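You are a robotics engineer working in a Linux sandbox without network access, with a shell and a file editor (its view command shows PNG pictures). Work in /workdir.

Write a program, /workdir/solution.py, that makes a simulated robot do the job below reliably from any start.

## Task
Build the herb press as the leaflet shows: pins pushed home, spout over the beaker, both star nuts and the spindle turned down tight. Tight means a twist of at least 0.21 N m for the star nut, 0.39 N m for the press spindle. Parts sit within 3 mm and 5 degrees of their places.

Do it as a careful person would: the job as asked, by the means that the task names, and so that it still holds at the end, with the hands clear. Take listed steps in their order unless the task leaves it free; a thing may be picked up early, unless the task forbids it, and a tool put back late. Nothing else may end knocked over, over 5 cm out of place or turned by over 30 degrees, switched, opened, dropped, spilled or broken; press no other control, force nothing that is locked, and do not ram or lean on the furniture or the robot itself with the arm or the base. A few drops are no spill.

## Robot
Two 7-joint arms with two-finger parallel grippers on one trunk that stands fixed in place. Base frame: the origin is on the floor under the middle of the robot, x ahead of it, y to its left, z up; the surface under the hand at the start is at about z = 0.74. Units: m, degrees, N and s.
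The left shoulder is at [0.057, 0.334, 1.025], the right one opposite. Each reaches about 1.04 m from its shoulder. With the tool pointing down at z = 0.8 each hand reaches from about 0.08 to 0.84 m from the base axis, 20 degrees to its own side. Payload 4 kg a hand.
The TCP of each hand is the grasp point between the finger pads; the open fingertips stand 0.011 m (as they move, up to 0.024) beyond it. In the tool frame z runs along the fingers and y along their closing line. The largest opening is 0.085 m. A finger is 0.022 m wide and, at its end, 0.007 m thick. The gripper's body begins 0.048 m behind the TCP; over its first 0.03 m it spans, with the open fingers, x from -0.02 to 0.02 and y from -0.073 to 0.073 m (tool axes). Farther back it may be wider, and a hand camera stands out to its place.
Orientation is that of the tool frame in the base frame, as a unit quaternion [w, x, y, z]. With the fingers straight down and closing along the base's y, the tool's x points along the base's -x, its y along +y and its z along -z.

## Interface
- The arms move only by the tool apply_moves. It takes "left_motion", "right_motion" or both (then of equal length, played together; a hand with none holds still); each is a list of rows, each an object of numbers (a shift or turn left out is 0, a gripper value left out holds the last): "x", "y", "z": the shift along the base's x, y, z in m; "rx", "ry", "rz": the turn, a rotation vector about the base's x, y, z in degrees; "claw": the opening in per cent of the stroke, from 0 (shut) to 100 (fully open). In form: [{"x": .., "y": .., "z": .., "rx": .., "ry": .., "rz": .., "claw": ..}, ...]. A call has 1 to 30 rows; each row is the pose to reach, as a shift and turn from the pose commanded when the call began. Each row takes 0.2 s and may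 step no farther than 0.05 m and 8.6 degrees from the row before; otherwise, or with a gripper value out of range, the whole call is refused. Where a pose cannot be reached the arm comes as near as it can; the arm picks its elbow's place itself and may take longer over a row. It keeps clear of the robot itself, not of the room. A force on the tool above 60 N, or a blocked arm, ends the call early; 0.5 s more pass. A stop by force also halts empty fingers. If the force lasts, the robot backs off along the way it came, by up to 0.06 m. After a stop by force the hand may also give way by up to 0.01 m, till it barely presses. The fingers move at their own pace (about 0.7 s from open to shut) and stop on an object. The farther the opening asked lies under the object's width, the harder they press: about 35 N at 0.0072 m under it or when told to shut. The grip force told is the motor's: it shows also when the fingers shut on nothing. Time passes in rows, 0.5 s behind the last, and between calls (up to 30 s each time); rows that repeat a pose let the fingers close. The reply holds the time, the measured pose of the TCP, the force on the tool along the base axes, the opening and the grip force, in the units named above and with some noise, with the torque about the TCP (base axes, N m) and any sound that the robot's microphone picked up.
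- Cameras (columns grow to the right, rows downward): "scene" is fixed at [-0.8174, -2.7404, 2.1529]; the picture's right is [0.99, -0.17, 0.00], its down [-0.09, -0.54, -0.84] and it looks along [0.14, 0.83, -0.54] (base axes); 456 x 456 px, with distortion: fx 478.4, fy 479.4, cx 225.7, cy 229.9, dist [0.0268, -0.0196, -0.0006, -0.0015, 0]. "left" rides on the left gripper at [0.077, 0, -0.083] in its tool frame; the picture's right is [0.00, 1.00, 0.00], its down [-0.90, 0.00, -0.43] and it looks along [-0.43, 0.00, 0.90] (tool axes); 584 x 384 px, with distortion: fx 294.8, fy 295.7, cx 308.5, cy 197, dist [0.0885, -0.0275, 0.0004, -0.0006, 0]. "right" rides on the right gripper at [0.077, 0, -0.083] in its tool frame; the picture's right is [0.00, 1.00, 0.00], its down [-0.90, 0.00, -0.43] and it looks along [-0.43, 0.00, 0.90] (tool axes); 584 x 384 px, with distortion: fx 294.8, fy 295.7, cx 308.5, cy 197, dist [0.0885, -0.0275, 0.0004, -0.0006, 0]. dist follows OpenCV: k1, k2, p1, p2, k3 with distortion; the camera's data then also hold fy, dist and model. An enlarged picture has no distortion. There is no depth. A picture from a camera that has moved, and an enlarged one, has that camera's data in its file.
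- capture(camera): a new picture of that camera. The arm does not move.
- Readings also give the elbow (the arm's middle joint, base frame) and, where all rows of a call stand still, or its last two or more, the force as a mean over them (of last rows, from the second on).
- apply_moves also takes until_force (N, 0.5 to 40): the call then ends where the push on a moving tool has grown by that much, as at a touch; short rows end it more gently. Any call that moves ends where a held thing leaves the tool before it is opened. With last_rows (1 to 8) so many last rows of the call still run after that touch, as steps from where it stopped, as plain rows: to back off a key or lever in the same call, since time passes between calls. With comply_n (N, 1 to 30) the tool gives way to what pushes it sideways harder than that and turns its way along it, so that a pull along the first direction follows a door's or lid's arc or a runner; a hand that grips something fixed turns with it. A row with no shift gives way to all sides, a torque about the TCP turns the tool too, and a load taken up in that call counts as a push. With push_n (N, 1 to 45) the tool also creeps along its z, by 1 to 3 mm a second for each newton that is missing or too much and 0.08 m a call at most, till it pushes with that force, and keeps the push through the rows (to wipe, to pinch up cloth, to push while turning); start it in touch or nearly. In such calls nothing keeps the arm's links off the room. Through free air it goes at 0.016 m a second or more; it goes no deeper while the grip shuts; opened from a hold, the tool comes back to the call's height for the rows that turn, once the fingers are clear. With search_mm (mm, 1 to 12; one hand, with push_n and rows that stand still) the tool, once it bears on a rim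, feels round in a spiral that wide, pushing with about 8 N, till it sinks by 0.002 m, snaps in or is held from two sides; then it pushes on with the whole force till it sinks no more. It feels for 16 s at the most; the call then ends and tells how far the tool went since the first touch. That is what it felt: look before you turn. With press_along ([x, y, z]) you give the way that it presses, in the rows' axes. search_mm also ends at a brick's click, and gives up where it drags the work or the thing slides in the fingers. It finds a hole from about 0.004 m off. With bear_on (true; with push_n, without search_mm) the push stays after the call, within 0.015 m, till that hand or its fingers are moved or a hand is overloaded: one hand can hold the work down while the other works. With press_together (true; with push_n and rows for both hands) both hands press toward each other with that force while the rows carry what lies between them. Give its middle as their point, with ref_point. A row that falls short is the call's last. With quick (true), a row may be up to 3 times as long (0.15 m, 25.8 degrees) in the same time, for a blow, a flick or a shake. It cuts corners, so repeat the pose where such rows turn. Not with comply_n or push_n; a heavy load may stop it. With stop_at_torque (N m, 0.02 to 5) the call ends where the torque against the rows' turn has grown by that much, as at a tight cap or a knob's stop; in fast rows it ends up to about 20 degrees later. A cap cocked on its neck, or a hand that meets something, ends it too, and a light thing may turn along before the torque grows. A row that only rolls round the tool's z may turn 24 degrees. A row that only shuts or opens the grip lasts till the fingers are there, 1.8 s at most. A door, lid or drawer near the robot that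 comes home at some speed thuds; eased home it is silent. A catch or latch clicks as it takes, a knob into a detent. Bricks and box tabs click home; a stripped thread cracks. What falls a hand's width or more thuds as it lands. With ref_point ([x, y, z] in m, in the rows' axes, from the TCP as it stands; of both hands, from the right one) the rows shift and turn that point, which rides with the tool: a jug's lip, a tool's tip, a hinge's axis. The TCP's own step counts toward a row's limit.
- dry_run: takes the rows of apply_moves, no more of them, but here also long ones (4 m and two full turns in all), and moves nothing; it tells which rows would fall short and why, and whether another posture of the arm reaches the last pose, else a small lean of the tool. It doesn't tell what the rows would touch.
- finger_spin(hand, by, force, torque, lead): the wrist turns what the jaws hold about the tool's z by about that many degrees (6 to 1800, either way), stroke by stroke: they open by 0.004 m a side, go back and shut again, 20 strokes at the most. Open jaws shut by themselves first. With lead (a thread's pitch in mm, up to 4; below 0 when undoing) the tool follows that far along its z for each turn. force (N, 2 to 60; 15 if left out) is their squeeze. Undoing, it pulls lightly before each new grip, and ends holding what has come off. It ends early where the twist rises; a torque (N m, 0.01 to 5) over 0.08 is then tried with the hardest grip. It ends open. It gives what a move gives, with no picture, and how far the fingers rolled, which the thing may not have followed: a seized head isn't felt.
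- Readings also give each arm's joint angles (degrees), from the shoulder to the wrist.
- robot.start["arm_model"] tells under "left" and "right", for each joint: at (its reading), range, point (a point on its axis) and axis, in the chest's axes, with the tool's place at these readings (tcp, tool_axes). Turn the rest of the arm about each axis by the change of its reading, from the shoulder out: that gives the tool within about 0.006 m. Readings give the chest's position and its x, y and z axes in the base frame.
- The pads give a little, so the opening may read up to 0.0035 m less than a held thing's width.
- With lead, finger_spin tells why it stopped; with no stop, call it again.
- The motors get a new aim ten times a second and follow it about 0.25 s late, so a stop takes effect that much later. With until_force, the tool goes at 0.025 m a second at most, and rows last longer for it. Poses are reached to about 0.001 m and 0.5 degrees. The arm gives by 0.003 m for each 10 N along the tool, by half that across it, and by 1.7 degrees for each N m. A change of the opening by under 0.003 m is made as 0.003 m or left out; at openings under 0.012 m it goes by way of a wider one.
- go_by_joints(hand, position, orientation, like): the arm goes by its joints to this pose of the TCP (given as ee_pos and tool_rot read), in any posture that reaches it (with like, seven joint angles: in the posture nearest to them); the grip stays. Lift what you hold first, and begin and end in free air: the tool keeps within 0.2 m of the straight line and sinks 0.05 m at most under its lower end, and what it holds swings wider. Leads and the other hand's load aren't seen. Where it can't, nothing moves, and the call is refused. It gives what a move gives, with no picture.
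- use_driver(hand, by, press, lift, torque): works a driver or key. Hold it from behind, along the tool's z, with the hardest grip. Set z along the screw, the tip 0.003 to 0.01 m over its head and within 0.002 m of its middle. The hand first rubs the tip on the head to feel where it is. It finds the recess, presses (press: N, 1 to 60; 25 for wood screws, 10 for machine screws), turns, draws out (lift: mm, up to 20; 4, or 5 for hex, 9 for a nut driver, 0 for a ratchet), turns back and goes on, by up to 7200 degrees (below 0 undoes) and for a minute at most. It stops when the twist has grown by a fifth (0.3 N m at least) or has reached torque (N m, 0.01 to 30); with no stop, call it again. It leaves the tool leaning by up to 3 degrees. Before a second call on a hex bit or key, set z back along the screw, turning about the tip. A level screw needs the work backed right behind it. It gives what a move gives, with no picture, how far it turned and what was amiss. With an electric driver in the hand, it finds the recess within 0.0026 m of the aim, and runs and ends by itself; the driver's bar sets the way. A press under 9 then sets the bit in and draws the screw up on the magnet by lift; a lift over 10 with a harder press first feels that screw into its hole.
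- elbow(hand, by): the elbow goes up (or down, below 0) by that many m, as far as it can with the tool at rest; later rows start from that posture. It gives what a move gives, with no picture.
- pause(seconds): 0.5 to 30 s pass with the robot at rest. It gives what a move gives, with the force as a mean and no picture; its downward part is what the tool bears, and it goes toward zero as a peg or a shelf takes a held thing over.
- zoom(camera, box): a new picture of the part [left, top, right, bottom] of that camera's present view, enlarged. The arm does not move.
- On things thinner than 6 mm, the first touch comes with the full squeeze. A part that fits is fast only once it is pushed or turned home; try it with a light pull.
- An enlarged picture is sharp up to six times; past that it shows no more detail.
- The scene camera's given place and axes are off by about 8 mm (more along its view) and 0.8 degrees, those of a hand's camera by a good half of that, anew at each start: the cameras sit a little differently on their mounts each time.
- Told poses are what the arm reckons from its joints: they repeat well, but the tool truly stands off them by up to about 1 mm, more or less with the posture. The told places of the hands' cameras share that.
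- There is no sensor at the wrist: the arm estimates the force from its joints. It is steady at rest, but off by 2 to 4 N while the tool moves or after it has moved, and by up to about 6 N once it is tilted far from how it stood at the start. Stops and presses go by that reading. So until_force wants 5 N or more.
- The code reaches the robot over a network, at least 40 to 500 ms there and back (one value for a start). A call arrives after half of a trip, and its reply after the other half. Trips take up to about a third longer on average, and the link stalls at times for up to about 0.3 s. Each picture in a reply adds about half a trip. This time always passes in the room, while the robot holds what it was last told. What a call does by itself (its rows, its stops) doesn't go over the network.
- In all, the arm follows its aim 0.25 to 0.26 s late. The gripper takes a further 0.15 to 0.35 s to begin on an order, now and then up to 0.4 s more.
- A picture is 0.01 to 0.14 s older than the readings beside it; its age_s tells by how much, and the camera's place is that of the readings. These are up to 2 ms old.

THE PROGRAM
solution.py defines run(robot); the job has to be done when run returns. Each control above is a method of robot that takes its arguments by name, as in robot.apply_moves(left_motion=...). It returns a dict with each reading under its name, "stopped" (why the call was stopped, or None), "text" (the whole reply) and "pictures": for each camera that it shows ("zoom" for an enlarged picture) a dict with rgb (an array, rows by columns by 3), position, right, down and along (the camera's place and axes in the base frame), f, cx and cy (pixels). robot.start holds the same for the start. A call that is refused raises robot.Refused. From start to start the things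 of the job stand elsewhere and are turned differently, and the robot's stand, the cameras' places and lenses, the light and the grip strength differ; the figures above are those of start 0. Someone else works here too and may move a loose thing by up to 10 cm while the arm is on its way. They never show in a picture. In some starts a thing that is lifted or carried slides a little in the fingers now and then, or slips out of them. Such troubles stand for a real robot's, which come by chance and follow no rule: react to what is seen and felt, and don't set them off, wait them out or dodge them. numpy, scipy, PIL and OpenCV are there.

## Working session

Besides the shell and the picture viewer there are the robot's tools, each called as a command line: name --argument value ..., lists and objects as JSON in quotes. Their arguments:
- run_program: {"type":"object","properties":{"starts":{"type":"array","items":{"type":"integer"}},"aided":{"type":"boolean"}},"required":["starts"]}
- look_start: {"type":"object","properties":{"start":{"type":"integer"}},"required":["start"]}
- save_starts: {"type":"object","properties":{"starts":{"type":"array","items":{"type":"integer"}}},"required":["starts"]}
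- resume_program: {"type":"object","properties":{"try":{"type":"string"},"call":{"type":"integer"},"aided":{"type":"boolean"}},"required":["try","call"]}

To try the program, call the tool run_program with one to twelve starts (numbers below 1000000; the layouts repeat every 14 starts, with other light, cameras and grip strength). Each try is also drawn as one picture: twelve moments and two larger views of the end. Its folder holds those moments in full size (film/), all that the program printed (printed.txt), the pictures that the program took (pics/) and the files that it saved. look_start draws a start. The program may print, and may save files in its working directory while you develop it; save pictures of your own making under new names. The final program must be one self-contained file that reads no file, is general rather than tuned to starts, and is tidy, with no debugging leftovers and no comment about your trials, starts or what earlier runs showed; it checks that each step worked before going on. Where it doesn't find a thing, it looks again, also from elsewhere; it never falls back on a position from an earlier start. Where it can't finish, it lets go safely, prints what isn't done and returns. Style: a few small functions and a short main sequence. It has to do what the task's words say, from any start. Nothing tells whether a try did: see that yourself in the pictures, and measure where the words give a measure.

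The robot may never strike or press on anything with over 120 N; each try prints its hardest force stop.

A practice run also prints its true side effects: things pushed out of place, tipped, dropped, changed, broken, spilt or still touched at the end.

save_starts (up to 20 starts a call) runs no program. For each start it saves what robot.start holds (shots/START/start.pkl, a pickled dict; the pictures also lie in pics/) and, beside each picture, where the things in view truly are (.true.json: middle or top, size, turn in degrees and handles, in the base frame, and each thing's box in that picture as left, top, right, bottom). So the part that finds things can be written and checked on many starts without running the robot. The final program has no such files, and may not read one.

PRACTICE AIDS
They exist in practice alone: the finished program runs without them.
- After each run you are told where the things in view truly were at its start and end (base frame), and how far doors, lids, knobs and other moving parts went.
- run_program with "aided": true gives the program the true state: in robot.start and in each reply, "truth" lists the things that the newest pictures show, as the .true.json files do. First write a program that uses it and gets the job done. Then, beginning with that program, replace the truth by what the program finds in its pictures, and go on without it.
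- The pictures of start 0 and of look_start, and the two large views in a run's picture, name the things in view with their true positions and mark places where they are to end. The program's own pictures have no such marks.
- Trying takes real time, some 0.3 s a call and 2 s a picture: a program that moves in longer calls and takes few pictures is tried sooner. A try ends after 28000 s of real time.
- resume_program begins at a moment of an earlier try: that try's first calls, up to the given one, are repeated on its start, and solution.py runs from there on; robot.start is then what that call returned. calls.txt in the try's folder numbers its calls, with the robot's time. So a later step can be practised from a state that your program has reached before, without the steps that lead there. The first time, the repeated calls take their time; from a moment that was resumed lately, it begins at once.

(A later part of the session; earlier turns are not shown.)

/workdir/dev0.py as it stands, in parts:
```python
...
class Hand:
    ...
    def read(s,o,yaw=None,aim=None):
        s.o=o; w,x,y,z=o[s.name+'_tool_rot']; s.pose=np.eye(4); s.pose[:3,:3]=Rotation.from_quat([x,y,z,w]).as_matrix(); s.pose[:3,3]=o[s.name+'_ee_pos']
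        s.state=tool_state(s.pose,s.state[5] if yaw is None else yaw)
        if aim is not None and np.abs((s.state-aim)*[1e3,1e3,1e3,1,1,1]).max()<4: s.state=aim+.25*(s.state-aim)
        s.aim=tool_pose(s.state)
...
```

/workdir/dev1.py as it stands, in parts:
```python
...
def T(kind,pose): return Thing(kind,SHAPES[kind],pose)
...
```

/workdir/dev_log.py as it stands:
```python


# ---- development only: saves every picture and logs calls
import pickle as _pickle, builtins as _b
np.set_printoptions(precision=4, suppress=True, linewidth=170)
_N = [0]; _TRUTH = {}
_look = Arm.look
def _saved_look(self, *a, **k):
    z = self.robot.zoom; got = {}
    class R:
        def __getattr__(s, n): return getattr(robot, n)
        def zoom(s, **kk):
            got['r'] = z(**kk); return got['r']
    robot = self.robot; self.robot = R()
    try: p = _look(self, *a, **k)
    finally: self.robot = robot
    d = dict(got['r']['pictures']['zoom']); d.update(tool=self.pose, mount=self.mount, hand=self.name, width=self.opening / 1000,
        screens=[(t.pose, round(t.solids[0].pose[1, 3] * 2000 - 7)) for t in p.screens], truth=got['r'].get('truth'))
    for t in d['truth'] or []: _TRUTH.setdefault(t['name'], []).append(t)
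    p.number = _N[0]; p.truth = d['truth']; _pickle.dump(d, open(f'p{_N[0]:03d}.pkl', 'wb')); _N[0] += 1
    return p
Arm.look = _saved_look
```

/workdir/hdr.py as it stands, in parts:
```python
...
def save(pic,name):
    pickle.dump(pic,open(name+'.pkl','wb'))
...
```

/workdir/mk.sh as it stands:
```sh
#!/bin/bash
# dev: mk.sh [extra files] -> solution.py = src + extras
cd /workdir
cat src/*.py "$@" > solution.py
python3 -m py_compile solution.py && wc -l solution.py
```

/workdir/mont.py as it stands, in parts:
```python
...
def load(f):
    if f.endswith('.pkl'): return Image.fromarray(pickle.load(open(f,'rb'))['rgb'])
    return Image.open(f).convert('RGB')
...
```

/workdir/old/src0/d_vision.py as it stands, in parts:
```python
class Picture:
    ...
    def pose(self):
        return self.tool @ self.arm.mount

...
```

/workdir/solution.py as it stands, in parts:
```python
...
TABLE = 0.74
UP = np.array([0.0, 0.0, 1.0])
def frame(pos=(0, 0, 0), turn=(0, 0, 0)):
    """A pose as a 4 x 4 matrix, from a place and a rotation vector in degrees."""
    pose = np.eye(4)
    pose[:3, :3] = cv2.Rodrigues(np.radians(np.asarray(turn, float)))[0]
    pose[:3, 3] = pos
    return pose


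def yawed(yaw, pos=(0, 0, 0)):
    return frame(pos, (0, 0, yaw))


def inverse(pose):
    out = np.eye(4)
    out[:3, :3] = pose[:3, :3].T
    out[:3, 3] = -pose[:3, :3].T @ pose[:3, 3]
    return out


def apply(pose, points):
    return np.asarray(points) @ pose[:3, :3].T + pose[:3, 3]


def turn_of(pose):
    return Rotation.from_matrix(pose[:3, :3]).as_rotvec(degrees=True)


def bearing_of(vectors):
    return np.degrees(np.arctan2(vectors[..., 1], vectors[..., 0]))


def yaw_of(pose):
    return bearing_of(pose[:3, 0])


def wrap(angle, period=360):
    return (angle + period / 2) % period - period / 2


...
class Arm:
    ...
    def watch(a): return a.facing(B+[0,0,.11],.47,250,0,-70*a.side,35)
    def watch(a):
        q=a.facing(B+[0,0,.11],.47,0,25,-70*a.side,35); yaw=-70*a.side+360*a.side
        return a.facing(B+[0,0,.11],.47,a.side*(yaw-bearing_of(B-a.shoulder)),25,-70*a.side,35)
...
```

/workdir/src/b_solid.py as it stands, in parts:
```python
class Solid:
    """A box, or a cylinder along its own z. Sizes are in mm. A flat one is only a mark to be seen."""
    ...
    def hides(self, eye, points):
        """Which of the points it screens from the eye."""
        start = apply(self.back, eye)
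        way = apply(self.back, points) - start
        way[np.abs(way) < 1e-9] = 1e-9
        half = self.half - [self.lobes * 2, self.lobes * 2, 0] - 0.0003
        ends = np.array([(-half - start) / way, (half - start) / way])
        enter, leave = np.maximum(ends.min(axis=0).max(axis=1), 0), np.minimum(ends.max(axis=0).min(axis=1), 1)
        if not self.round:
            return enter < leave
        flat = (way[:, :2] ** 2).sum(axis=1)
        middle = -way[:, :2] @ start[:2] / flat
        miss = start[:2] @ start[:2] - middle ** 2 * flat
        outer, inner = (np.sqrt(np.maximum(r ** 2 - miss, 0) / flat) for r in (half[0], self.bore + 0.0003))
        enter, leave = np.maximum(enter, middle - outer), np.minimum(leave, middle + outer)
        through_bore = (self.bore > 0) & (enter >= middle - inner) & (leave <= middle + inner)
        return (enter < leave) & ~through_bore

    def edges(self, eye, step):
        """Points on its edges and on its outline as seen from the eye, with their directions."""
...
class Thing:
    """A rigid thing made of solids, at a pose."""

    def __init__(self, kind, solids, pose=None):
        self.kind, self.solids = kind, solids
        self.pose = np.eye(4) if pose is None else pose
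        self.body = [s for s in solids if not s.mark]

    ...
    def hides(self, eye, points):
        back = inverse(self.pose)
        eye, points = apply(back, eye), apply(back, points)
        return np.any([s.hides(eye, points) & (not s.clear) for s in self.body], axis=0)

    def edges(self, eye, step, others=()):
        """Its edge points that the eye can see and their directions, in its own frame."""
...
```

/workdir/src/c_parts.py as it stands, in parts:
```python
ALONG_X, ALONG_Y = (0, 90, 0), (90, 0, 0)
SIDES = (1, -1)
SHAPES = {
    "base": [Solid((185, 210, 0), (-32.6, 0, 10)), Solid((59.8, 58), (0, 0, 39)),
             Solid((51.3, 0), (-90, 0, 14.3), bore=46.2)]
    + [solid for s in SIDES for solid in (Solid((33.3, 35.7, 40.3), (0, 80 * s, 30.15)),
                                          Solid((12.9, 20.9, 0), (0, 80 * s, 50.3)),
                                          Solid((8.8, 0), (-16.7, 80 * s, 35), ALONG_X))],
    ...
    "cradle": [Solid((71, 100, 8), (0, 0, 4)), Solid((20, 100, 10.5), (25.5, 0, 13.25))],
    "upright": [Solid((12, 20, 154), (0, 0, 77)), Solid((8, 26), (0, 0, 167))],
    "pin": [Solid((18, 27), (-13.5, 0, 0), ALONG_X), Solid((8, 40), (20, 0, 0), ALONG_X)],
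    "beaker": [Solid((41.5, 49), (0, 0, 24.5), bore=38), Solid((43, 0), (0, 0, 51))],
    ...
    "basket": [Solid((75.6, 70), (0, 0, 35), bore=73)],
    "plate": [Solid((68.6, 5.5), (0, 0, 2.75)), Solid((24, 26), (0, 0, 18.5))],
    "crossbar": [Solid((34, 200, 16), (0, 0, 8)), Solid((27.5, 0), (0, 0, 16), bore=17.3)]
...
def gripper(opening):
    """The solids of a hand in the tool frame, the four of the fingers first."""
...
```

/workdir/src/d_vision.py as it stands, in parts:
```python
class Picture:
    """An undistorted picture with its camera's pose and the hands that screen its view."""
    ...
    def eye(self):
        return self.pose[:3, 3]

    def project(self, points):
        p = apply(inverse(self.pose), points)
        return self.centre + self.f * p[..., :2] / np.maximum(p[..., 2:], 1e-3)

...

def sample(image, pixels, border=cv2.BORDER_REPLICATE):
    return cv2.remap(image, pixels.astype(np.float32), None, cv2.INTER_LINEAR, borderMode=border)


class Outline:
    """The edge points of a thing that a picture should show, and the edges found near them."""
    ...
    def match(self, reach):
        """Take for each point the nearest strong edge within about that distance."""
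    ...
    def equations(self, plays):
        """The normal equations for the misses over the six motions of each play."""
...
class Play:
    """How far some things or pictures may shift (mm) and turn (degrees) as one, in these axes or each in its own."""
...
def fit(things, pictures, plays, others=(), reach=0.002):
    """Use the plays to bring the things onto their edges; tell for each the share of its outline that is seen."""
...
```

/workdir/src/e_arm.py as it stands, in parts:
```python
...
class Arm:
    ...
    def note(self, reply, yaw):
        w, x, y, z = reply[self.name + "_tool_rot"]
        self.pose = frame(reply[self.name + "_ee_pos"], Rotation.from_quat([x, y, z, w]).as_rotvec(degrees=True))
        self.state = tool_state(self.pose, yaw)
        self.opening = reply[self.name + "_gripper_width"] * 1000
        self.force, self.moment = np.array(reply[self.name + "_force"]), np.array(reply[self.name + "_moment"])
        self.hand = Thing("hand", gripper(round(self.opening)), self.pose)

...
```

View /workdir/v/a.png

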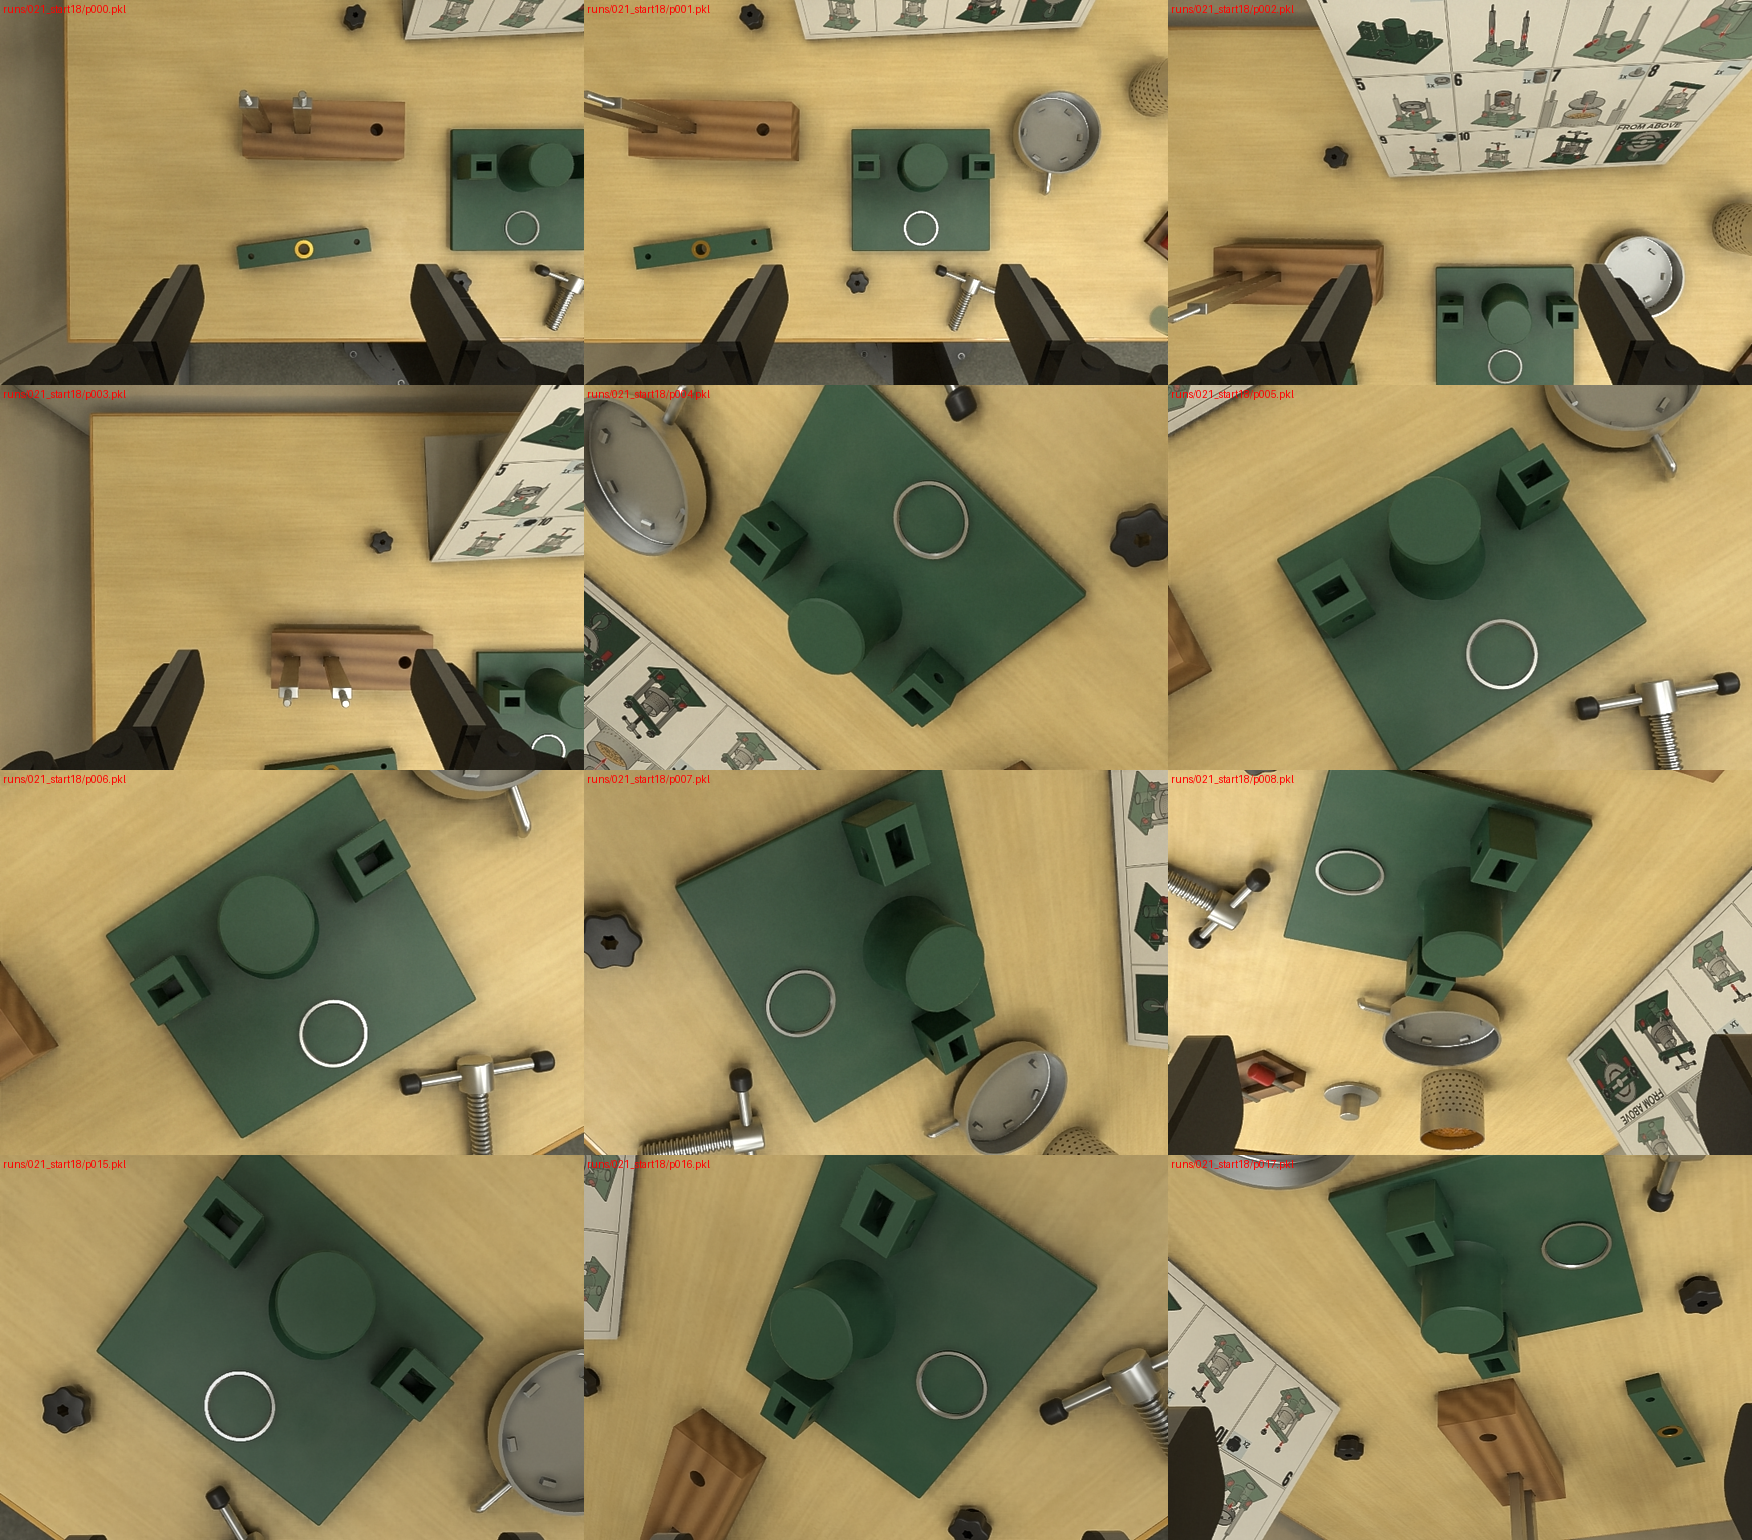

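```bash
cd /workdir
python3 - <<'E'
p='/workdir/src/c_parts.py'; s=open(p).read()
a=s.index('    "pin": ['); b=s.index('    "plate": [')
s=s[:a]+'''    "pin": [Solid((17.9, 27), (-13.7, 0, 0), ALONG_X), Solid((7.7, 39), (19.5, 0, 0), ALONG_X)],
    "beaker": [Solid((42.8, 49), (0, 0, 24.5), bore=40, rims=(-1,), clear=True),
               Solid((46, 2), (0, 0, 50.3), bore=40, rims=(1,), clear=True)],
    "pan": [Solid((118.5, 23), (0, 0, 21.2), bore=112), Solid((111, 12), (0, 0, 6), rims=()),
            Solid((7.8, 32), (-74.5, 0, 13.4), ALONG_X, rims=())],
    "basket": [Solid((75.6, 70), (0, 0, 35), bore=73), Solid((73, 54), (0, 0, 27), rims=())],
'''+s[b:]
s=s.replace('''    "upright": [''','''    "leaflet": [Solid((2, 420, 282), (48 * s, 0, 132.5), (0, -20 * s, 0)) for s in SIDES],
    "upright": [''')
open(p,'w').write(s)
E
cat > src/f_find.py <<'E'


class Levels:
    """The edges of several pictures, laid on levels over a stretch of the table and sorted by their direction."""

    def __init__(self, pictures, cell, low=(0.22, -0.72), high=(1.04, 0.68)):
        self.pictures, self.cell, self.maps = pictures, cell, {}
        self.grid = np.stack(np.meshgrid(*[np.arange(a, b, cell) for a, b in zip(low, high)], indexing="ij"), axis=-1)
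        self.views = [picture.open_view() for picture in pictures]

    def level(self, height):
        if height not in self.maps:
            points = np.dstack([self.grid, np.full(self.grid.shape[:2], TABLE + height)])
            total, seen = 0, 0.5
            for picture, view in zip(self.pictures, self.views):
                pixels = picture.project(points)
                image = cv2.GaussianBlur(sample(picture.lab, pixels), (0, 0), 0.7)
                dx, dy = np.gradient(image, axis=(0, 1))
                cosine, sine, energy = ((a * b).sum(axis=2) for a, b in ((dx + dy, dx - dy), (dx, 2 * dy), (dx, dx)))
                energy += (dy * dy).sum(axis=2)
                shown = sample(view, pixels / 4, cv2.BORDER_CONSTANT)
                scale = shown / (energy + cv2.blur(energy, (7, 7)) + 2)
                total, seen = total + np.array([cosine, sine]) * scale, seen + shown
            doubled = np.arange(8) * np.pi / 4
            along = -np.tensordot(np.c_[np.cos(doubled), np.sin(doubled)].astype(np.float32), total / seen, 1)
            self.maps[height] = np.uint8(np.clip(along, 0, 1) * 255)
        return self.maps[height]

    def likely_poses(self, kind, lie, count=6):
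        """Where and how turned a thing that lies this way fits the edges best."""
        points, ways = Thing(kind, lie).edges(50 * UP, 0.002)
        points, ways = apply(lie, points), ways @ lie[:3, :3].T
        usable = np.flatnonzero((np.hypot(*ways.T[:2]) > 0.3) & (points[:, 2] < 0.1))
        chosen = usable[np.linspace(0, len(usable) - 1, 120).astype(int)]
        points, ways = points[chosen], ways[chosen]
        maps = [self.level(round(z / 0.004) * 0.004) for z in points[:, 2]]
        best, yaws = np.zeros(self.grid.shape[:2], np.uint16), np.zeros(self.grid.shape[:2])
        for yaw in np.arange(0, 360, np.degrees(1.5 * self.cell / np.hypot(*points.T[:2]).max())):
            shifts = np.rint(apply(yawed(yaw), points)[:, :2] / self.cell).astype(int)
            sorts = np.rint((bearing_of(ways) + yaw) / 22.5).astype(int) % 8
            score = np.zeros_like(best)
            for level, sort, shift in zip(maps, sorts, shifts):
                score += np.roll(level[sort], -shift, (0, 1))
            yaws[score > best] = yaw
            best = np.maximum(best, score)
        peaks = np.argwhere(best == ndimage.maximum_filter(best, 9))
        peaks = sorted(map(tuple, peaks), key=best.__getitem__, reverse=True)[:count]
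        return [yawed(yaws[peak], (*self.grid[peak], TABLE)) @ lie for peak in peaks], [best[p] / 255 / 120 for p in peaks]
E
python3 - <<'E'
p='/workdir/src/b_solid.py'; s=open(p).read()
s=s.replace('''    def __init__(self, kind, solids, pose=None):
        self.kind, self.solids = kind, solids
        self.pose = np.eye(4) if pose is None else pose
        self.body = [s for s in solids if not s.mark]''','''    def __init__(self, kind, pose, solids=None):
        self.kind, self.pose, self.solids = kind, pose, solids or SHAPES[kind]
        self.body = [s for s in self.solids if not s.mark]''')
open(p,'w').write(s)
p='/workdir/src/e_arm.py'; s=open(p).read()
s=s.replace('Thing("hand", gripper(round(self.opening)), self.pose)','Thing("hand", self.pose, gripper(round(self.opening)))')
open(p,'w').write(s)
p='/workdir/src/d_vision.py'; s=open(p).read()
s=s.replace('''

def sample(''','''
    def open_view(self):
        """A mask at a quarter of its size: 1 where no hand is in the way."""
        rows, columns = np.mgrid[:self.rgb.shape[0]:4, :self.rgb.shape[1]:4]
        rays = np.c_[(np.c_[columns.ravel(), rows.ravel()] - self.centre) / self.f, np.ones(rows.size)]
        hidden = np.any([hand.hides(self.eye, apply(self.pose, rays)) for hand in self.screens], axis=0)
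        return cv2.erode(np.float32(~hidden.reshape(rows.shape)), np.ones((3, 3)))


def sample(''')
open(p,'w').write(s)
E
cat > devlib.py <<'E'
import pickle,glob,sys,time,re
from PIL import Image
for f in sorted(glob.glob('/workdir/src/*.py')): exec(compile(open(f).read(),f,'exec'))
from types import SimpleNamespace as NS
np.set_printoptions(precision=4,suppress=True,linewidth=170)
def overlay(pic,things,scale=1,others=()):
    im=cv2.resize(pic.rgb,None,fx=scale,fy=scale,interpolation=cv2.INTER_CUBIC)
    for t in things:
        o=Outline(t,pic,[x for x in (*things,*others) if x is not t])
        for u,v in ((o.pixels()+.5)*scale-.5): cv2.circle(im,(int(round(u*16)),int(round(v*16))),10,(255,0,255),-1,cv2.LINE_AA,4)
    return im
def sheet(ims,out,cols=3):
    h=max(i.shape[0] for i in ims);w=max(i.shape[1] for i in ims)
    o=np.zeros((h*((len(ims)+cols-1)//cols),w*cols,3),np.uint8)
    for k,i in enumerate(ims): o[h*(k//cols):h*(k//cols)+i.shape[0],w*(k%cols):w*(k%cols)+i.shape[1]]=i
    Image.fromarray(o).save(out)
def ld(f): return pickle.load(open(f,'rb'))
def pic(f):
    d=ld(f); p=Picture(d,NS(pose=d['tool'],mount=d['mount'],name=d['hand']),[Thing('hand',P,gripper(w)) for P,w in d['screens']]); p.truth=d.get('truth'); p.d=d; return p
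def pics(run): return [pic(f) for f in sorted(glob.glob(f'/workdir/runs/{run}/p[0-9]*.pkl'))]
KIND={'steel upright':'upright','locking pin':'pin','small beaker':'beaker','juice pan':'pan','perforated basket':'basket','pressure plate':'plate','press crossbar':'crossbar','star nut':'nut','press spindle':'spindle','drilled rest':'rest','herb press base':'base','pin cradle':'cradle','leaflet':'leaflet'}
def true_pose(t):
    k=KIND[t['name']]; x,y,z=t['centre']; P=yawed(t['yaw']+90,(x,y,TABLE))
    if k=='base': return P@frame((.0325,0,0))
    if k=='pan': return P@frame((.0165,0,0))
    if k=='upright': return P@frame((0,0,.008))
    if k=='pin': return P@frame((-.006,0,.0173))
    if k=='spindle' and t['tilt']>45: return P@frame((0,0,.0105),(0,-85,0))@frame((0,0,-.0445))
    return P
def truths(ts):
    out=[]
    for t in ts:
        k=KIND[t['name']]; P=true_pose(t)
        if not any(o.kind==k and np.linalg.norm(o.place-P[:3,3])<.02 for o in out): out.append(Thing(k,P))
    return out
E
cat > /tmp/d1.py <<'E'
exec(open('/workdir/devlib.py').read())
for run in sys.argv[1:]:
    P=pics(run); T=truths([t for p in P for t in p.truth]); tr=lambda k:[t for t in T if t.kind==k]
    sv=P[:4]+P[9:13]; cal=P[4:9]+P[13:18]
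    t0=time.time(); L=Levels(sv,.005); poses,sc=L.likely_poses('base',np.eye(4)); print(run,'base',np.round(sc,2),poses[0][:3,3],yaw_of(poses[0]),tr('base')[0].place,time.time()-t0)
    base=Thing('base',poses[0]); t0=time.time()
    for reach in (.012,.003):
        plays=[Play([base],(10,10,0,0,0,3))]+[Play([p for p in P if p.arm.name==n],(5,5,5,.7,.7,.7)) for n in ('left','right')]
        s=fit([base],P,plays,reach=reach); print(s,base.place,yaw_of(base.pose),time.time()-t0)
    for p in (P[0],P[9]): m=inverse(p.tool)@p.pose; print(m[:3,3]*1000,turn_of(m))
    for p in P:
        b=Thing('base',base.pose); s=fit([b],[p],[Play([b],(3,3,0,0,0,1))]); print(((b.place-base.place)*1000)[:2].round(2),round(s[0],2),end=' ')
    print()
    t0=time.time(); L2=Levels(sv,.002)
    for k in 'leaflet rest cradle pan basket crossbar spindle plate beaker nut pin'.split():
        lie={'spindle':frame((0,0,.013),(0,-85,0))@frame((0,0,-.076)),'pin':frame((0,0,.0173))}.get(k,np.eye(4))
        poses,sc=(L if k=='leaflet' else L2).likely_poses(k,lie)
        print(k,'%.1fs'%(time.time()-t0),end=': ')
        for Q,c in zip(poses,sc):
            t=Thing(k,Q); s=fit([t],sv,[Play([t],(3,3,0,0,0,4),frame(t.place))],reach=.003 if k!='leaflet' else .008)[0]
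            d=min([(np.linalg.norm(t.place-o.place),wrap(turn_of(t.pose@inverse(o.pose))[2])) for o in tr(k)] or [(1,0)])
            print('%.2f/%.2f'%(c,s)+('[%.1f %.0f]'%(d[0]*1000,d[1]) if d[0]<.02 else ''),end=' ')
        print()
    sheet([overlay(p,T) for p in sv[:6]],'/workdir/v/a.png')
E
python3 /tmp/d1.py 021_start25 021_start18
```

```text
021_start25 base [0.34 0.26 0.19 0.18 0.17 0.17] [ 0.6  -0.05  0.74] 0.0 [ 0.5985 -0.05    0.74  ] 0.7926063537597656
[np.float32(0.83916223)] [ 0.598 -0.05   0.74 ] 0.0023616501225340652 0.7120792865753174
[np.float32(0.8401191)] [ 0.5979 -0.05    0.74  ] 0.026537631923711204 1.1034564971923828
[ 77.2689  -0.9456 -83.3456] [-20.0396 -19.9961  88.3617]
[ 75.7253   1.5425 -81.0639] [-20.2582 -20.1263  88.4239]
[4.58 3.44] 0.71 [ 1.44 -0.42] 0.88 [ 1.   -2.05] 0.91 [ 0.68 -0.58] 0.78 [-0.85  0.25] 0.42 [-0.54 -1.22] 0.92 [-0.67 -0.99] 0.97 [0.64 1.37] 0.88 [1.07 4.05] 0.85 [-0.22 -2.27] 0.87 [0.62 0.63] 0.9 [-0.08 -0.13] 0.92 [1.09 0.34] 0.79 [1.64 0.12] 0.77 [-0.64  0.63] 0.9 [ 0.24 -0.53] 0.98 [ 0.04 -0.17] 0.9 [-0.1  -0.41] 0.88 
leaflet 1.4s: 0.24/0.32 0.22/0.54[3.5 180] 0.22/0.26 0.22/0.82 0.21/0.78 0.21/0.32 
rest 4.2s: 0.35/0.80[1.5 0] 0.29/0.62 0.24/0.57 0.24/0.37 0.24/0.36 0.23/0.36 
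cradle 6.0s: 0.34/0.94[1.1 0] 0.26/0.50 0.25/0.37 0.25/0.47 0.24/0.34 0.23/0.47 
pan 7.8s: 0.37/0.70[2.8 -3] 0.17/0.25 0.15/0.32 0.14/0.28 0.14/0.30 0.13/0.26 
basket 8.8s: 0.39/0.89[2.1 180] 0.17/0.34 0.16/0.31 0.15/0.45 0.15/0.35 0.14/0.46 
crossbar 10.4s: 0.38/0.81[3.4 0] 0.24/0.48 0.24/0.42 0.24/0.50 0.23/0.34 0.23/0.36 
spindle 12.7s: 0.22/0.67[1.5 1] 0.18/0.32 0.18/0.44 0.18/0.33 0.18/0.37 0.18/0.30 
plate 13.6s: 0.45/0.91[0.8 159] 0.19/0.45 0.18/0.34 0.18/0.68 0.18/0.75 0.17/0.29 
beaker 14.4s: 0.31/0.69[1.4 17] 0.19/0.51 0.17/0.48 0.15/0.65 0.15/0.69 0.15/0.51 
nut 14.9s: 0.37/0.86[2.7 1] 0.31/0.76[1.0 2] 0.24/0.49 0.20/0.73 0.20/0.64 0.20/0.62 
pin 15.5s: 0.31/0.87[1.2 0] 0.30/0.85[1.1 0] 0.25/0.63 0.25/0.68 0.24/0.52 0.23/0.55 
021_start18 base [0.31 0.24 0.16 0.16 0.15 0.15] [0.55  0.055 0.74 ] 0.0 [0.5485 0.05   0.74  ] 0.679863452911377
[np.float32(0.8759315)] [0.5471 0.0494 0.74  ] 0.02704425702547569 0.6538352966308594
[np.float32(0.87680656)] [0.5471 0.0494 0.74  ] 0.014291219123187641 1.0838911533355713
[ 77.3355  -0.8452 -83.2548] [-19.9952 -20.022   88.3991]
[ 73.1126  -2.8955 -77.9499] [-20.4307 -19.8344  88.4767]
[-1.43  5.34] 0.88 [-2.79  1.88] 0.96 [-0.8   0.77] 0.87 [1.02 4.6 ] 0.85 [-1.97  1.07] 0.17 [-1.    3.17] 0.51 [-2.33  3.38] 0.74 [-0.31 -2.49] 0.55 [ 2.09 -1.49] 0.35 [-0.6   1.75] 0.89 [0.06 0.63] 0.96 [0.89 1.09] 0.86 [0.31 1.42] 0.68 [0.05 0.09] 0.83 [ 0.07 -0.07] 0.89 [-0.12 -0.08] 0.97 [ 0.18 -0.19] 0.88 [-0.11  0.77] 0.86 
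leaflet 1.5s: 0.24/0.35 0.22/0.20 0.21/0.34 0.20/0.54[0.9 -179] 0.19/0.33 0.19/0.06 
rest 4.0s: 0.29/0.76[3.9 1] 0.26/0.57[12.3 -179] 0.23/0.57 0.21/0.43 0.21/0.32 0.20/0.33 
cradle 5.5s: 0.32/0.92[1.0 -0] 0.26/0.37 0.25/0.54 0.23/0.40 0.23/0.33 0.23/0.38 
pan 7.2s: 0.39/0.74[1.7 1] 0.18/0.29 0.17/0.30 0.15/0.24 0.14/0.32 0.14/0.28 
basket 8.2s: 0.41/0.85[0.8 125] 0.19/0.21 0.16/0.31 0.15/0.38 0.14/0.46 0.14/0.35 
crossbar 9.9s: 0.39/0.85[2.8 0] 0.24/0.35 0.24/0.44 0.24/0.45 0.24/0.35 0.24/0.36 
spindle 11.9s: 0.25/0.79[0.3 1] 0.18/0.51 0.18/0.39 0.18/0.25 0.17/0.34 0.17/0.28 
plate 12.8s: 0.46/0.96[0.5 120] 0.22/0.45 0.19/0.34 0.19/0.40 0.18/0.37 0.18/0.33 
beaker 13.6s: 0.27/0.81[0.4 28] 0.20/0.30 0.18/0.48 0.18/0.45 0.17/0.42 0.16/0.40 
nut 14.0s: 0.33/0.94[2.6 -117] 0.26/0.56[1.7 -0] 0.23/0.64 0.20/0.62 0.19/0.54 0.18/0.52 
pin 14.7s: 0.27/0.83[1.2 1] 0.25/0.89[1.0 1] 0.25/0.71 0.23/0.72 0.23/0.52 0.23/0.71[14.4 -177] 
```

```bash
cd /workdir; cat > /tmp/d2.py <<'E'
exec(open('/workdir/devlib.py').read())
for run in sys.argv[1:]:
    P=pics(run)
    for p in P:
        d=p.d; m=inverse(p.tool)@frame(d['position'],turn_of(np.c_[d['right'],d['down'],d['along']])); print(d['hand'],(m[:3,3]*1000).round(2),turn_of(m).round(2),d.get('age_s'),round(d['f']),d['cx'],d['cy'])
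    print(P[0].d['mount'][:3,3],turn_of(P[0].d['mount']))
E
python3 /tmp/d2.py 021_start18
```

```text
left [ 76.33   1.31 -84.15] [-19.89 -20.02  88.45] 0.016 306 303.2 197.3
left [ 76.44   0.81 -83.66] [-20.05 -19.97  88.4 ] 0.034 306 303.2 197.3
left [ 76.01   1.31 -82.4 ] [-19.9  -20.1   88.45] 0.021 306 303.2 197.3
left [ 76.48   0.91 -83.75] [-19.95 -20.    88.45] 0.042 306 303.2 197.3
left [ 77.87  -0.25 -83.24] [-19.9  -19.94  88.32] 0.044 498 293.2 281.0
left [ 76.57   1.17 -83.46] [-19.95 -19.97  88.51] 0.024 498 290.8 281.0
left [ 75.79   1.43 -82.26] [-20.01 -20.04  88.38] 0.024 498 292.4 281.0
left [ 75.78  -0.39 -82.67] [-19.96 -19.97  88.45] 0.023 498 290.1 282.6
left [ 76.53  -0.75 -82.99] [-19.88 -20.    88.43] 0.033 672 292.7 117.9
right [ 76.7    0.1  -83.24] [-19.95 -19.98  88.49] 0.026 306 303.2 197.3
right [ 77.14  -0.61 -83.26] [-19.98 -19.93  88.41] 0.02 306 303.2 197.3
right [ 76.47  -0.01 -82.54] [-20.   -19.97  88.37] 0.016 306 303.2 197.3
right [ 77.02  -0.31 -82.98] [-19.98 -19.99  88.38] 0.047 306 303.2 197.3
right [ 76.65   0.27 -82.78] [-19.93 -20.01  88.49] 0.022 498 290.1 281.0
right [ 77.25  -0.3  -82.97] [-20.01 -19.99  88.43] 0.028 498 290.1 281.0
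right [ 76.6   -0.41 -82.82] [-19.89 -19.93  88.31] 0.043 498 290.8 281.0
right [ 76.09  -0.35 -83.25] [-20.03 -19.99  88.36] 0.015 496 291.6 279.8
right [ 76.74   0.07 -82.59] [-20.02 -20.    88.47] 0.017 672 290.6 117.9
[ 0.0773 -0.0008 -0.0833] [-19.9952 -20.022   88.3991]
```

```bash
cd /workdir; cat > /tmp/d2.py <<'E'
exec(open('/workdir/devlib.py').read())
P=pics('021_start18'); base=Thing('base',yawed(0,(.548,.05,.74)))
plays=[Play([base],(10,10,0,0,0,3))]+[Play([p for p in P if p.arm.name==n],(5,5,5,.7,.7,.7)) for n in ('left','right')]
print([len(p.axes) for p in plays]); print([len(Outline(base,p).points) for p in P]); print(P[0].d['screens'][0][1],P[0].d['width'],P[0].pose)
print(fit([base],P,plays,reach=.012)); print(P[0].pose)
E
python3 /tmp/d2.py
```

```text
[1, 9, 9]
[320, 387, 377, 94, 733, 807, 685, 785, 708, 233, 420, 227, 75, 739, 790, 683, 789, 710]
85 0.0853 [[ 0.0016 -1.     -0.0097  0.505 ]
 [-1.     -0.0016 -0.0001  0.3812]
 [ 0.0001  0.0097 -1.      1.2085]
 [ 0.      0.      0.      1.    ]]
[np.float32(0.8756707)]
[[ 0.0016 -1.     -0.0097  0.505 ]
 [-1.     -0.0016 -0.0001  0.3812]
 [ 0.0001  0.0097 -1.      1.2085]
 [ 0.      0.      0.      1.    ]]
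```

```bash
cd /workdir; cat > /tmp/d2.py <<'E'
exec(open('/workdir/devlib.py').read())
P=pics('021_start18'); base=Thing('base',yawed(0,(.548,.05,.74)))
plays=[Play([base],(10,10,0,0,0,3))]+[Play([p for p in P if p.arm.name==n],(5,5,5,.7,.7,.7)) for n in ('left','right')]
print([[m.arm.name for m in p.axes] for p in plays[1:]])
for k in (1,10):
  o=Outline(base,P[k]); o.match(.012); M,v=o.equations(plays); print(np.diag(M),v)
A=[p.pose for p in P]; fit([base],P,plays,reach=.012); print([round(np.abs(a-p.pose).max(),4) for a,p in zip(A,P)])
E
python3 /tmp/d2.py
```

```text
[['left', 'left', 'left', 'left', 'left', 'left', 'left', 'left', 'left'], ['right', 'right', 'right', 'right', 'right', 'right', 'right', 'right', 'right']]
[129.9637 116.1606   0.       0.       0.      23.1268  29.0385  32.4733   1.8099  39.23    36.4039   1.8653   0.       0.       0.       0.       0.       0.    ] [-21.4016   6.3901   0.       0.       0.      -2.0673   3.2124 -10.6765  -2.0309  11.9237   3.8498  -1.4328   0.       0.       0.       0.       0.       0.    ]
[177.5107 111.513    0.       0.       0.      27.4448   0.       0.       0.       0.       0.       0.      27.8897  44.3663   4.4769  52.5942  41.7619   8.2076] [ 26.4531   8.3742   0.       0.       0.      -1.4972   0.       0.       0.       0.       0.       0.       4.2206  13.1886   4.4933 -14.6466   6.7601  -4.7259]
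[np.float64(0.0), np.float64(0.0), np.float64(0.0), np.float64(0.0), np.float64(0.0), np.float64(0.0), np.float64(0.0), np.float64(0.0), np.float64(0.0), np.float64(0.0068), np.float64(0.0068), np.float64(0.0068), np.float64(0.0068), np.float64(0.0068), np.float64(0.0077), np.float64(0.0076), np.float64(0.0077), np.float64(0.0067)]
```

```bash
cd /workdir; cat > /tmp/d2.py <<'E'
exec(open('/workdir/devlib.py').read())
P=pics('021_start18'); base=Thing('base',yawed(0,(.548,.05,.74)))
plays=[Play([base],(10,10,0,0,0,3))]+[Play([p for p in P if p.arm.name==n],(5,5,5,.7,.7,.7)) for n in ('left','right')]
mv=Play.move
def m(s,a): print(len(s.axes),a); mv(s,a)
Play.move=m
import io,contextlib
b=io.StringIO()
with contextlib.redirect_stdout(b): fit([base],P,plays,reach=.012)
print('\n'.join(b.getvalue().split('\n')[:6]+b.getvalue().split('\n')[-4:]))
print(cv2.__version__, cv2.Rodrigues(np.array([1e-3,2e-3,0]))[0])
E
python3 /tmp/d2.py; sed -n '/^def fit/,$p' src/d_vision.py | head -24
```

```text
1 [ 0.0522  0.0221  0.      0.      0.     -0.0534]
9 [-0.0332 -0.498  -0.6267  0.0247  0.0334  0.2525]
9 [-0.054  -0.6173  1.1162 -0.9398 -0.1066  0.4236]
1 [ 0.0568  0.0111  0.      0.      0.     -0.0571]
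9 [-0.0815 -0.9033 -0.9587 -0.1626  0.11    0.3477]
9 [-0.1525 -0.5037  1.3361 -0.9329 -0.0389  0.5184]
1 [-0.0923 -0.0624  0.      0.      0.      0.009 ]
9 [0. 0. 0. 0. 0. 0.]
9 [-0.652   0.2214  1.224  -0.3148  0.5563  0.2561]

4.12.0 [[ 1.     0.     0.002]
 [ 0.     1.    -0.001]
 [-0.002  0.001  1.   ]]
def fit(things, pictures, plays, others=(), reach=0.002):
    """Use the plays to bring the things onto their edges; tell for each the share of its outline that is seen."""
    starts = {member: member.pose for play in plays for member in play.axes}
    moved = np.zeros(6 * len(plays))
    for shares in ((1, 0.7, 0.5), (0.3, 0.15, 0)):
        outlines = [Outline(t, p, [o for o in (*things, *others) if o is not t]) for t in things for p in pictures]
        outlines = [outline for outline in outlines if len(outline.points)]
        for share in np.repeat(shares, 2):
            normal, aim = np.eye(len(moved)), -moved
            for outline in outlines:
                outline.match(share * reach)
                matrix, vector = outline.equations(plays)
                normal, aim = normal + matrix, aim + vector
            moved = moved + np.linalg.solve(normal, aim)
            for member, pose in starts.items():
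                member.pose = pose
            for play, amounts in zip(plays, moved.reshape(-1, 6)):
                play.move(amounts)
    hits = [[hit for o in outlines if o.thing is t for hit in o.weight * (np.abs(o.misses()) < o.range)] for t in things]
    return [sum(each) / max(len(each), 20) for each in hits]
```

```bash
cd /workdir; python3 - <<'E'
p='/workdir/src/b_solid.py'; s=open(p).read()
s=s.replace('''        """Which of the points it screens from the eye."""''','''        """Which of the points it screens from the eye; a camera's own housing does not count."""''')
s=s.replace('''        enter, leave = np.maximum(ends.min(axis=0).max(axis=1), 0), np.minimum(ends.max(axis=0).min(axis=1), 1)
''','''        enter = np.maximum(ends.min(axis=0).max(axis=1), 0.03 / np.linalg.norm(way, axis=1))
        leave = np.minimum(ends.max(axis=0).min(axis=1), 1)
''')
open(p,'w').write(s)
E
python3 /tmp/d1.py 021_start25 021_start18
```

```text
021_start25 base [0.34 0.26 0.19 0.18 0.17 0.17] [ 0.6  -0.05  0.74] 0.0 [ 0.5985 -0.05    0.74  ] 0.7501139640808105
[np.float32(0.8220068)] [ 0.5974 -0.0498  0.74  ] 0.014459703459398319 0.7460596561431885
[np.float32(0.81363434)] [ 0.5973 -0.0497  0.74  ] 0.004548049241056575 1.185375452041626
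[ 77.7086   0.99   -84.6549] [-19.8132 -20.5095  88.5963]
[ 75.0578   1.2644 -81.3006] [-20.283  -20.0243  88.4187]
[ 1.8  -0.85] 0.92 [0.09 1.25] 0.88 [-0.53  0.03] 0.92 [-0.69  2.73] 0.82 [-2.5   0.26] 0.81 [-0.18  0.02] 0.92 [-0.24  0.09] 0.97 [-0.23  0.8 ] 0.9 [0.01 0.06] 0.91 [-0.04 -3.48] 0.87 [0.86 0.04] 0.9 [ 0.28 -0.8 ] 0.91 [ 1.48 -0.56] 0.8 [ 2.85 -0.18] 0.82 [-0.34  0.  ] 0.9 [ 0.57 -1.15] 0.98 [ 0.25 -0.07] 0.9 [ 0.18 -0.07] 0.89 
leaflet 1.3s: 0.24/0.37 0.22/0.83 0.22/0.85 0.22/0.56[1.9 -0] 0.22/0.32 0.21/0.30 
rest 3.7s: 0.36/0.92[0.6 0] 0.29/0.67 0.29/0.68[15.9 0] 0.25/0.45 0.25/0.59 0.24/0.38 
cradle 5.1s: 0.35/0.94[1.6 0] 0.27/0.54 0.26/0.38 0.25/0.46 0.24/0.45 0.24/0.36 
pan 7.1s: 0.38/0.72[1.3 3] 0.18/0.25 0.15/0.30 0.14/0.28 0.14/0.30 0.14/0.27 
basket 8.2s: 0.39/0.87[2.6 124] 0.17/0.32 0.16/0.32 0.15/0.45 0.14/0.45 0.14/0.59 
crossbar 9.7s: 0.41/0.92[0.4 180] 0.25/0.51 0.24/0.48 0.24/0.41 0.24/0.38 0.23/0.46 
spindle 11.7s: 0.23/0.68[3.1 1] 0.19/0.35 0.18/0.38 0.18/0.32 0.18/0.37 0.18/0.30 
plate 12.6s: 0.44/0.95[1.1 -57] 0.20/0.46 0.18/0.32 0.18/0.34 0.18/0.70 0.18/0.76 
beaker 13.4s: 0.32/0.75[1.5 17] 0.18/0.51 0.17/0.48 0.16/0.47 0.15/0.66 0.15/0.72 
nut 13.8s: 0.40/0.95[0.2 1] 0.37/0.91[0.2 -122] 0.27/0.45 0.20/0.67 0.20/0.56 0.20/0.67 
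pin 14.4s: 0.31/0.87[1.2 1] 0.29/0.86[1.7 0] 0.25/0.64 0.24/0.52 0.24/0.70 0.23/0.71 
021_start18 base [0.31 0.24 0.16 0.16 0.15 0.15] [0.55  0.055 0.74 ] 0.0 [0.5485 0.05   0.74  ] 0.786466121673584
[np.float32(0.78834045)] [0.5486 0.0502 0.74  ] -0.17232445471773883 0.8459413051605225
[np.float32(0.7823225)] [0.5488 0.0503 0.74  ] -0.18524295083600054 1.3378241062164307
[ 83.8941  -0.0641 -86.5051] [-19.9227 -20.0876  88.6876]
[ 78.7581  -0.5829 -76.2085] [-20.6795 -20.6377  88.6566]
[-0.09  1.81] 0.92 [0.24 0.48] 0.97 [-0.55  0.35] 0.85 [0.59 1.46] 0.86 [0.43 0.03] 0.81 [0.31 0.46] 0.91 [ 1.06 -0.57] 0.97 [ 0.25 -0.94] 0.91 [0.22 0.  ] 0.91 [0.1  0.09] 0.8 [-0.24  0.71] 0.96 [-0.6   1.87] 0.84 [ 2.54 -1.49] 0.56 [-3.34 -0.07] 0.84 [-0.1   0.04] 0.9 [-0.41 -0.07] 0.96 [-0.69 -3.19] 0.84 [-0.64 -0.95] 0.86 
leaflet 1.3s: 0.23/0.33 0.22/0.65[3.9 -1] 0.22/0.29 0.20/0.31 0.20/0.17 0.19/0.30 
rest 3.6s: 0.31/0.90[2.5 0] 0.28/0.68[9.3 -180] 0.25/0.64 0.24/0.37[17.1 0] 0.22/0.32 0.21/0.37 
cradle 5.2s: 0.32/0.95[2.2 -0] 0.27/0.56 0.26/0.55 0.24/0.42 0.23/0.36 0.23/0.42 
pan 7.0s: 0.40/0.70[2.0 -3] 0.19/0.30 0.19/0.29 0.18/0.31 0.14/0.25 0.14/0.34 
basket 8.0s: 0.43/0.87[1.4 -136] 0.19/0.19 0.16/0.31 0.14/0.37 0.14/0.35 0.14/0.45 
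crossbar 9.7s: 0.43/0.95[2.8 -0] 0.26/0.41 0.26/0.36 0.26/0.36 0.25/0.32 0.24/0.49 
spindle 11.6s: 0.24/0.72[1.7 0] 0.19/0.39 0.18/0.29 0.18/0.51 0.18/0.29 0.18/0.32 
plate 12.4s: 0.45/0.94[1.8 -76] 0.19/0.41 0.18/0.40 0.17/0.28 0.17/0.61 0.16/0.32 
beaker 13.1s: 0.26/0.81[2.1 88] 0.20/0.46 0.19/0.32 0.16/0.47 0.16/0.49 0.16/0.45 
nut 13.5s: 0.36/0.83[2.2 -180] 0.34/0.90[1.5 -179] 0.26/0.61 0.20/0.70 0.20/0.61 0.18/0.45 
pin 14.2s: 0.27/0.89[1.4 -1] 0.26/0.91[1.3 -2] 0.25/0.54 0.24/0.48 0.23/0.58 0.23/0.49 
```

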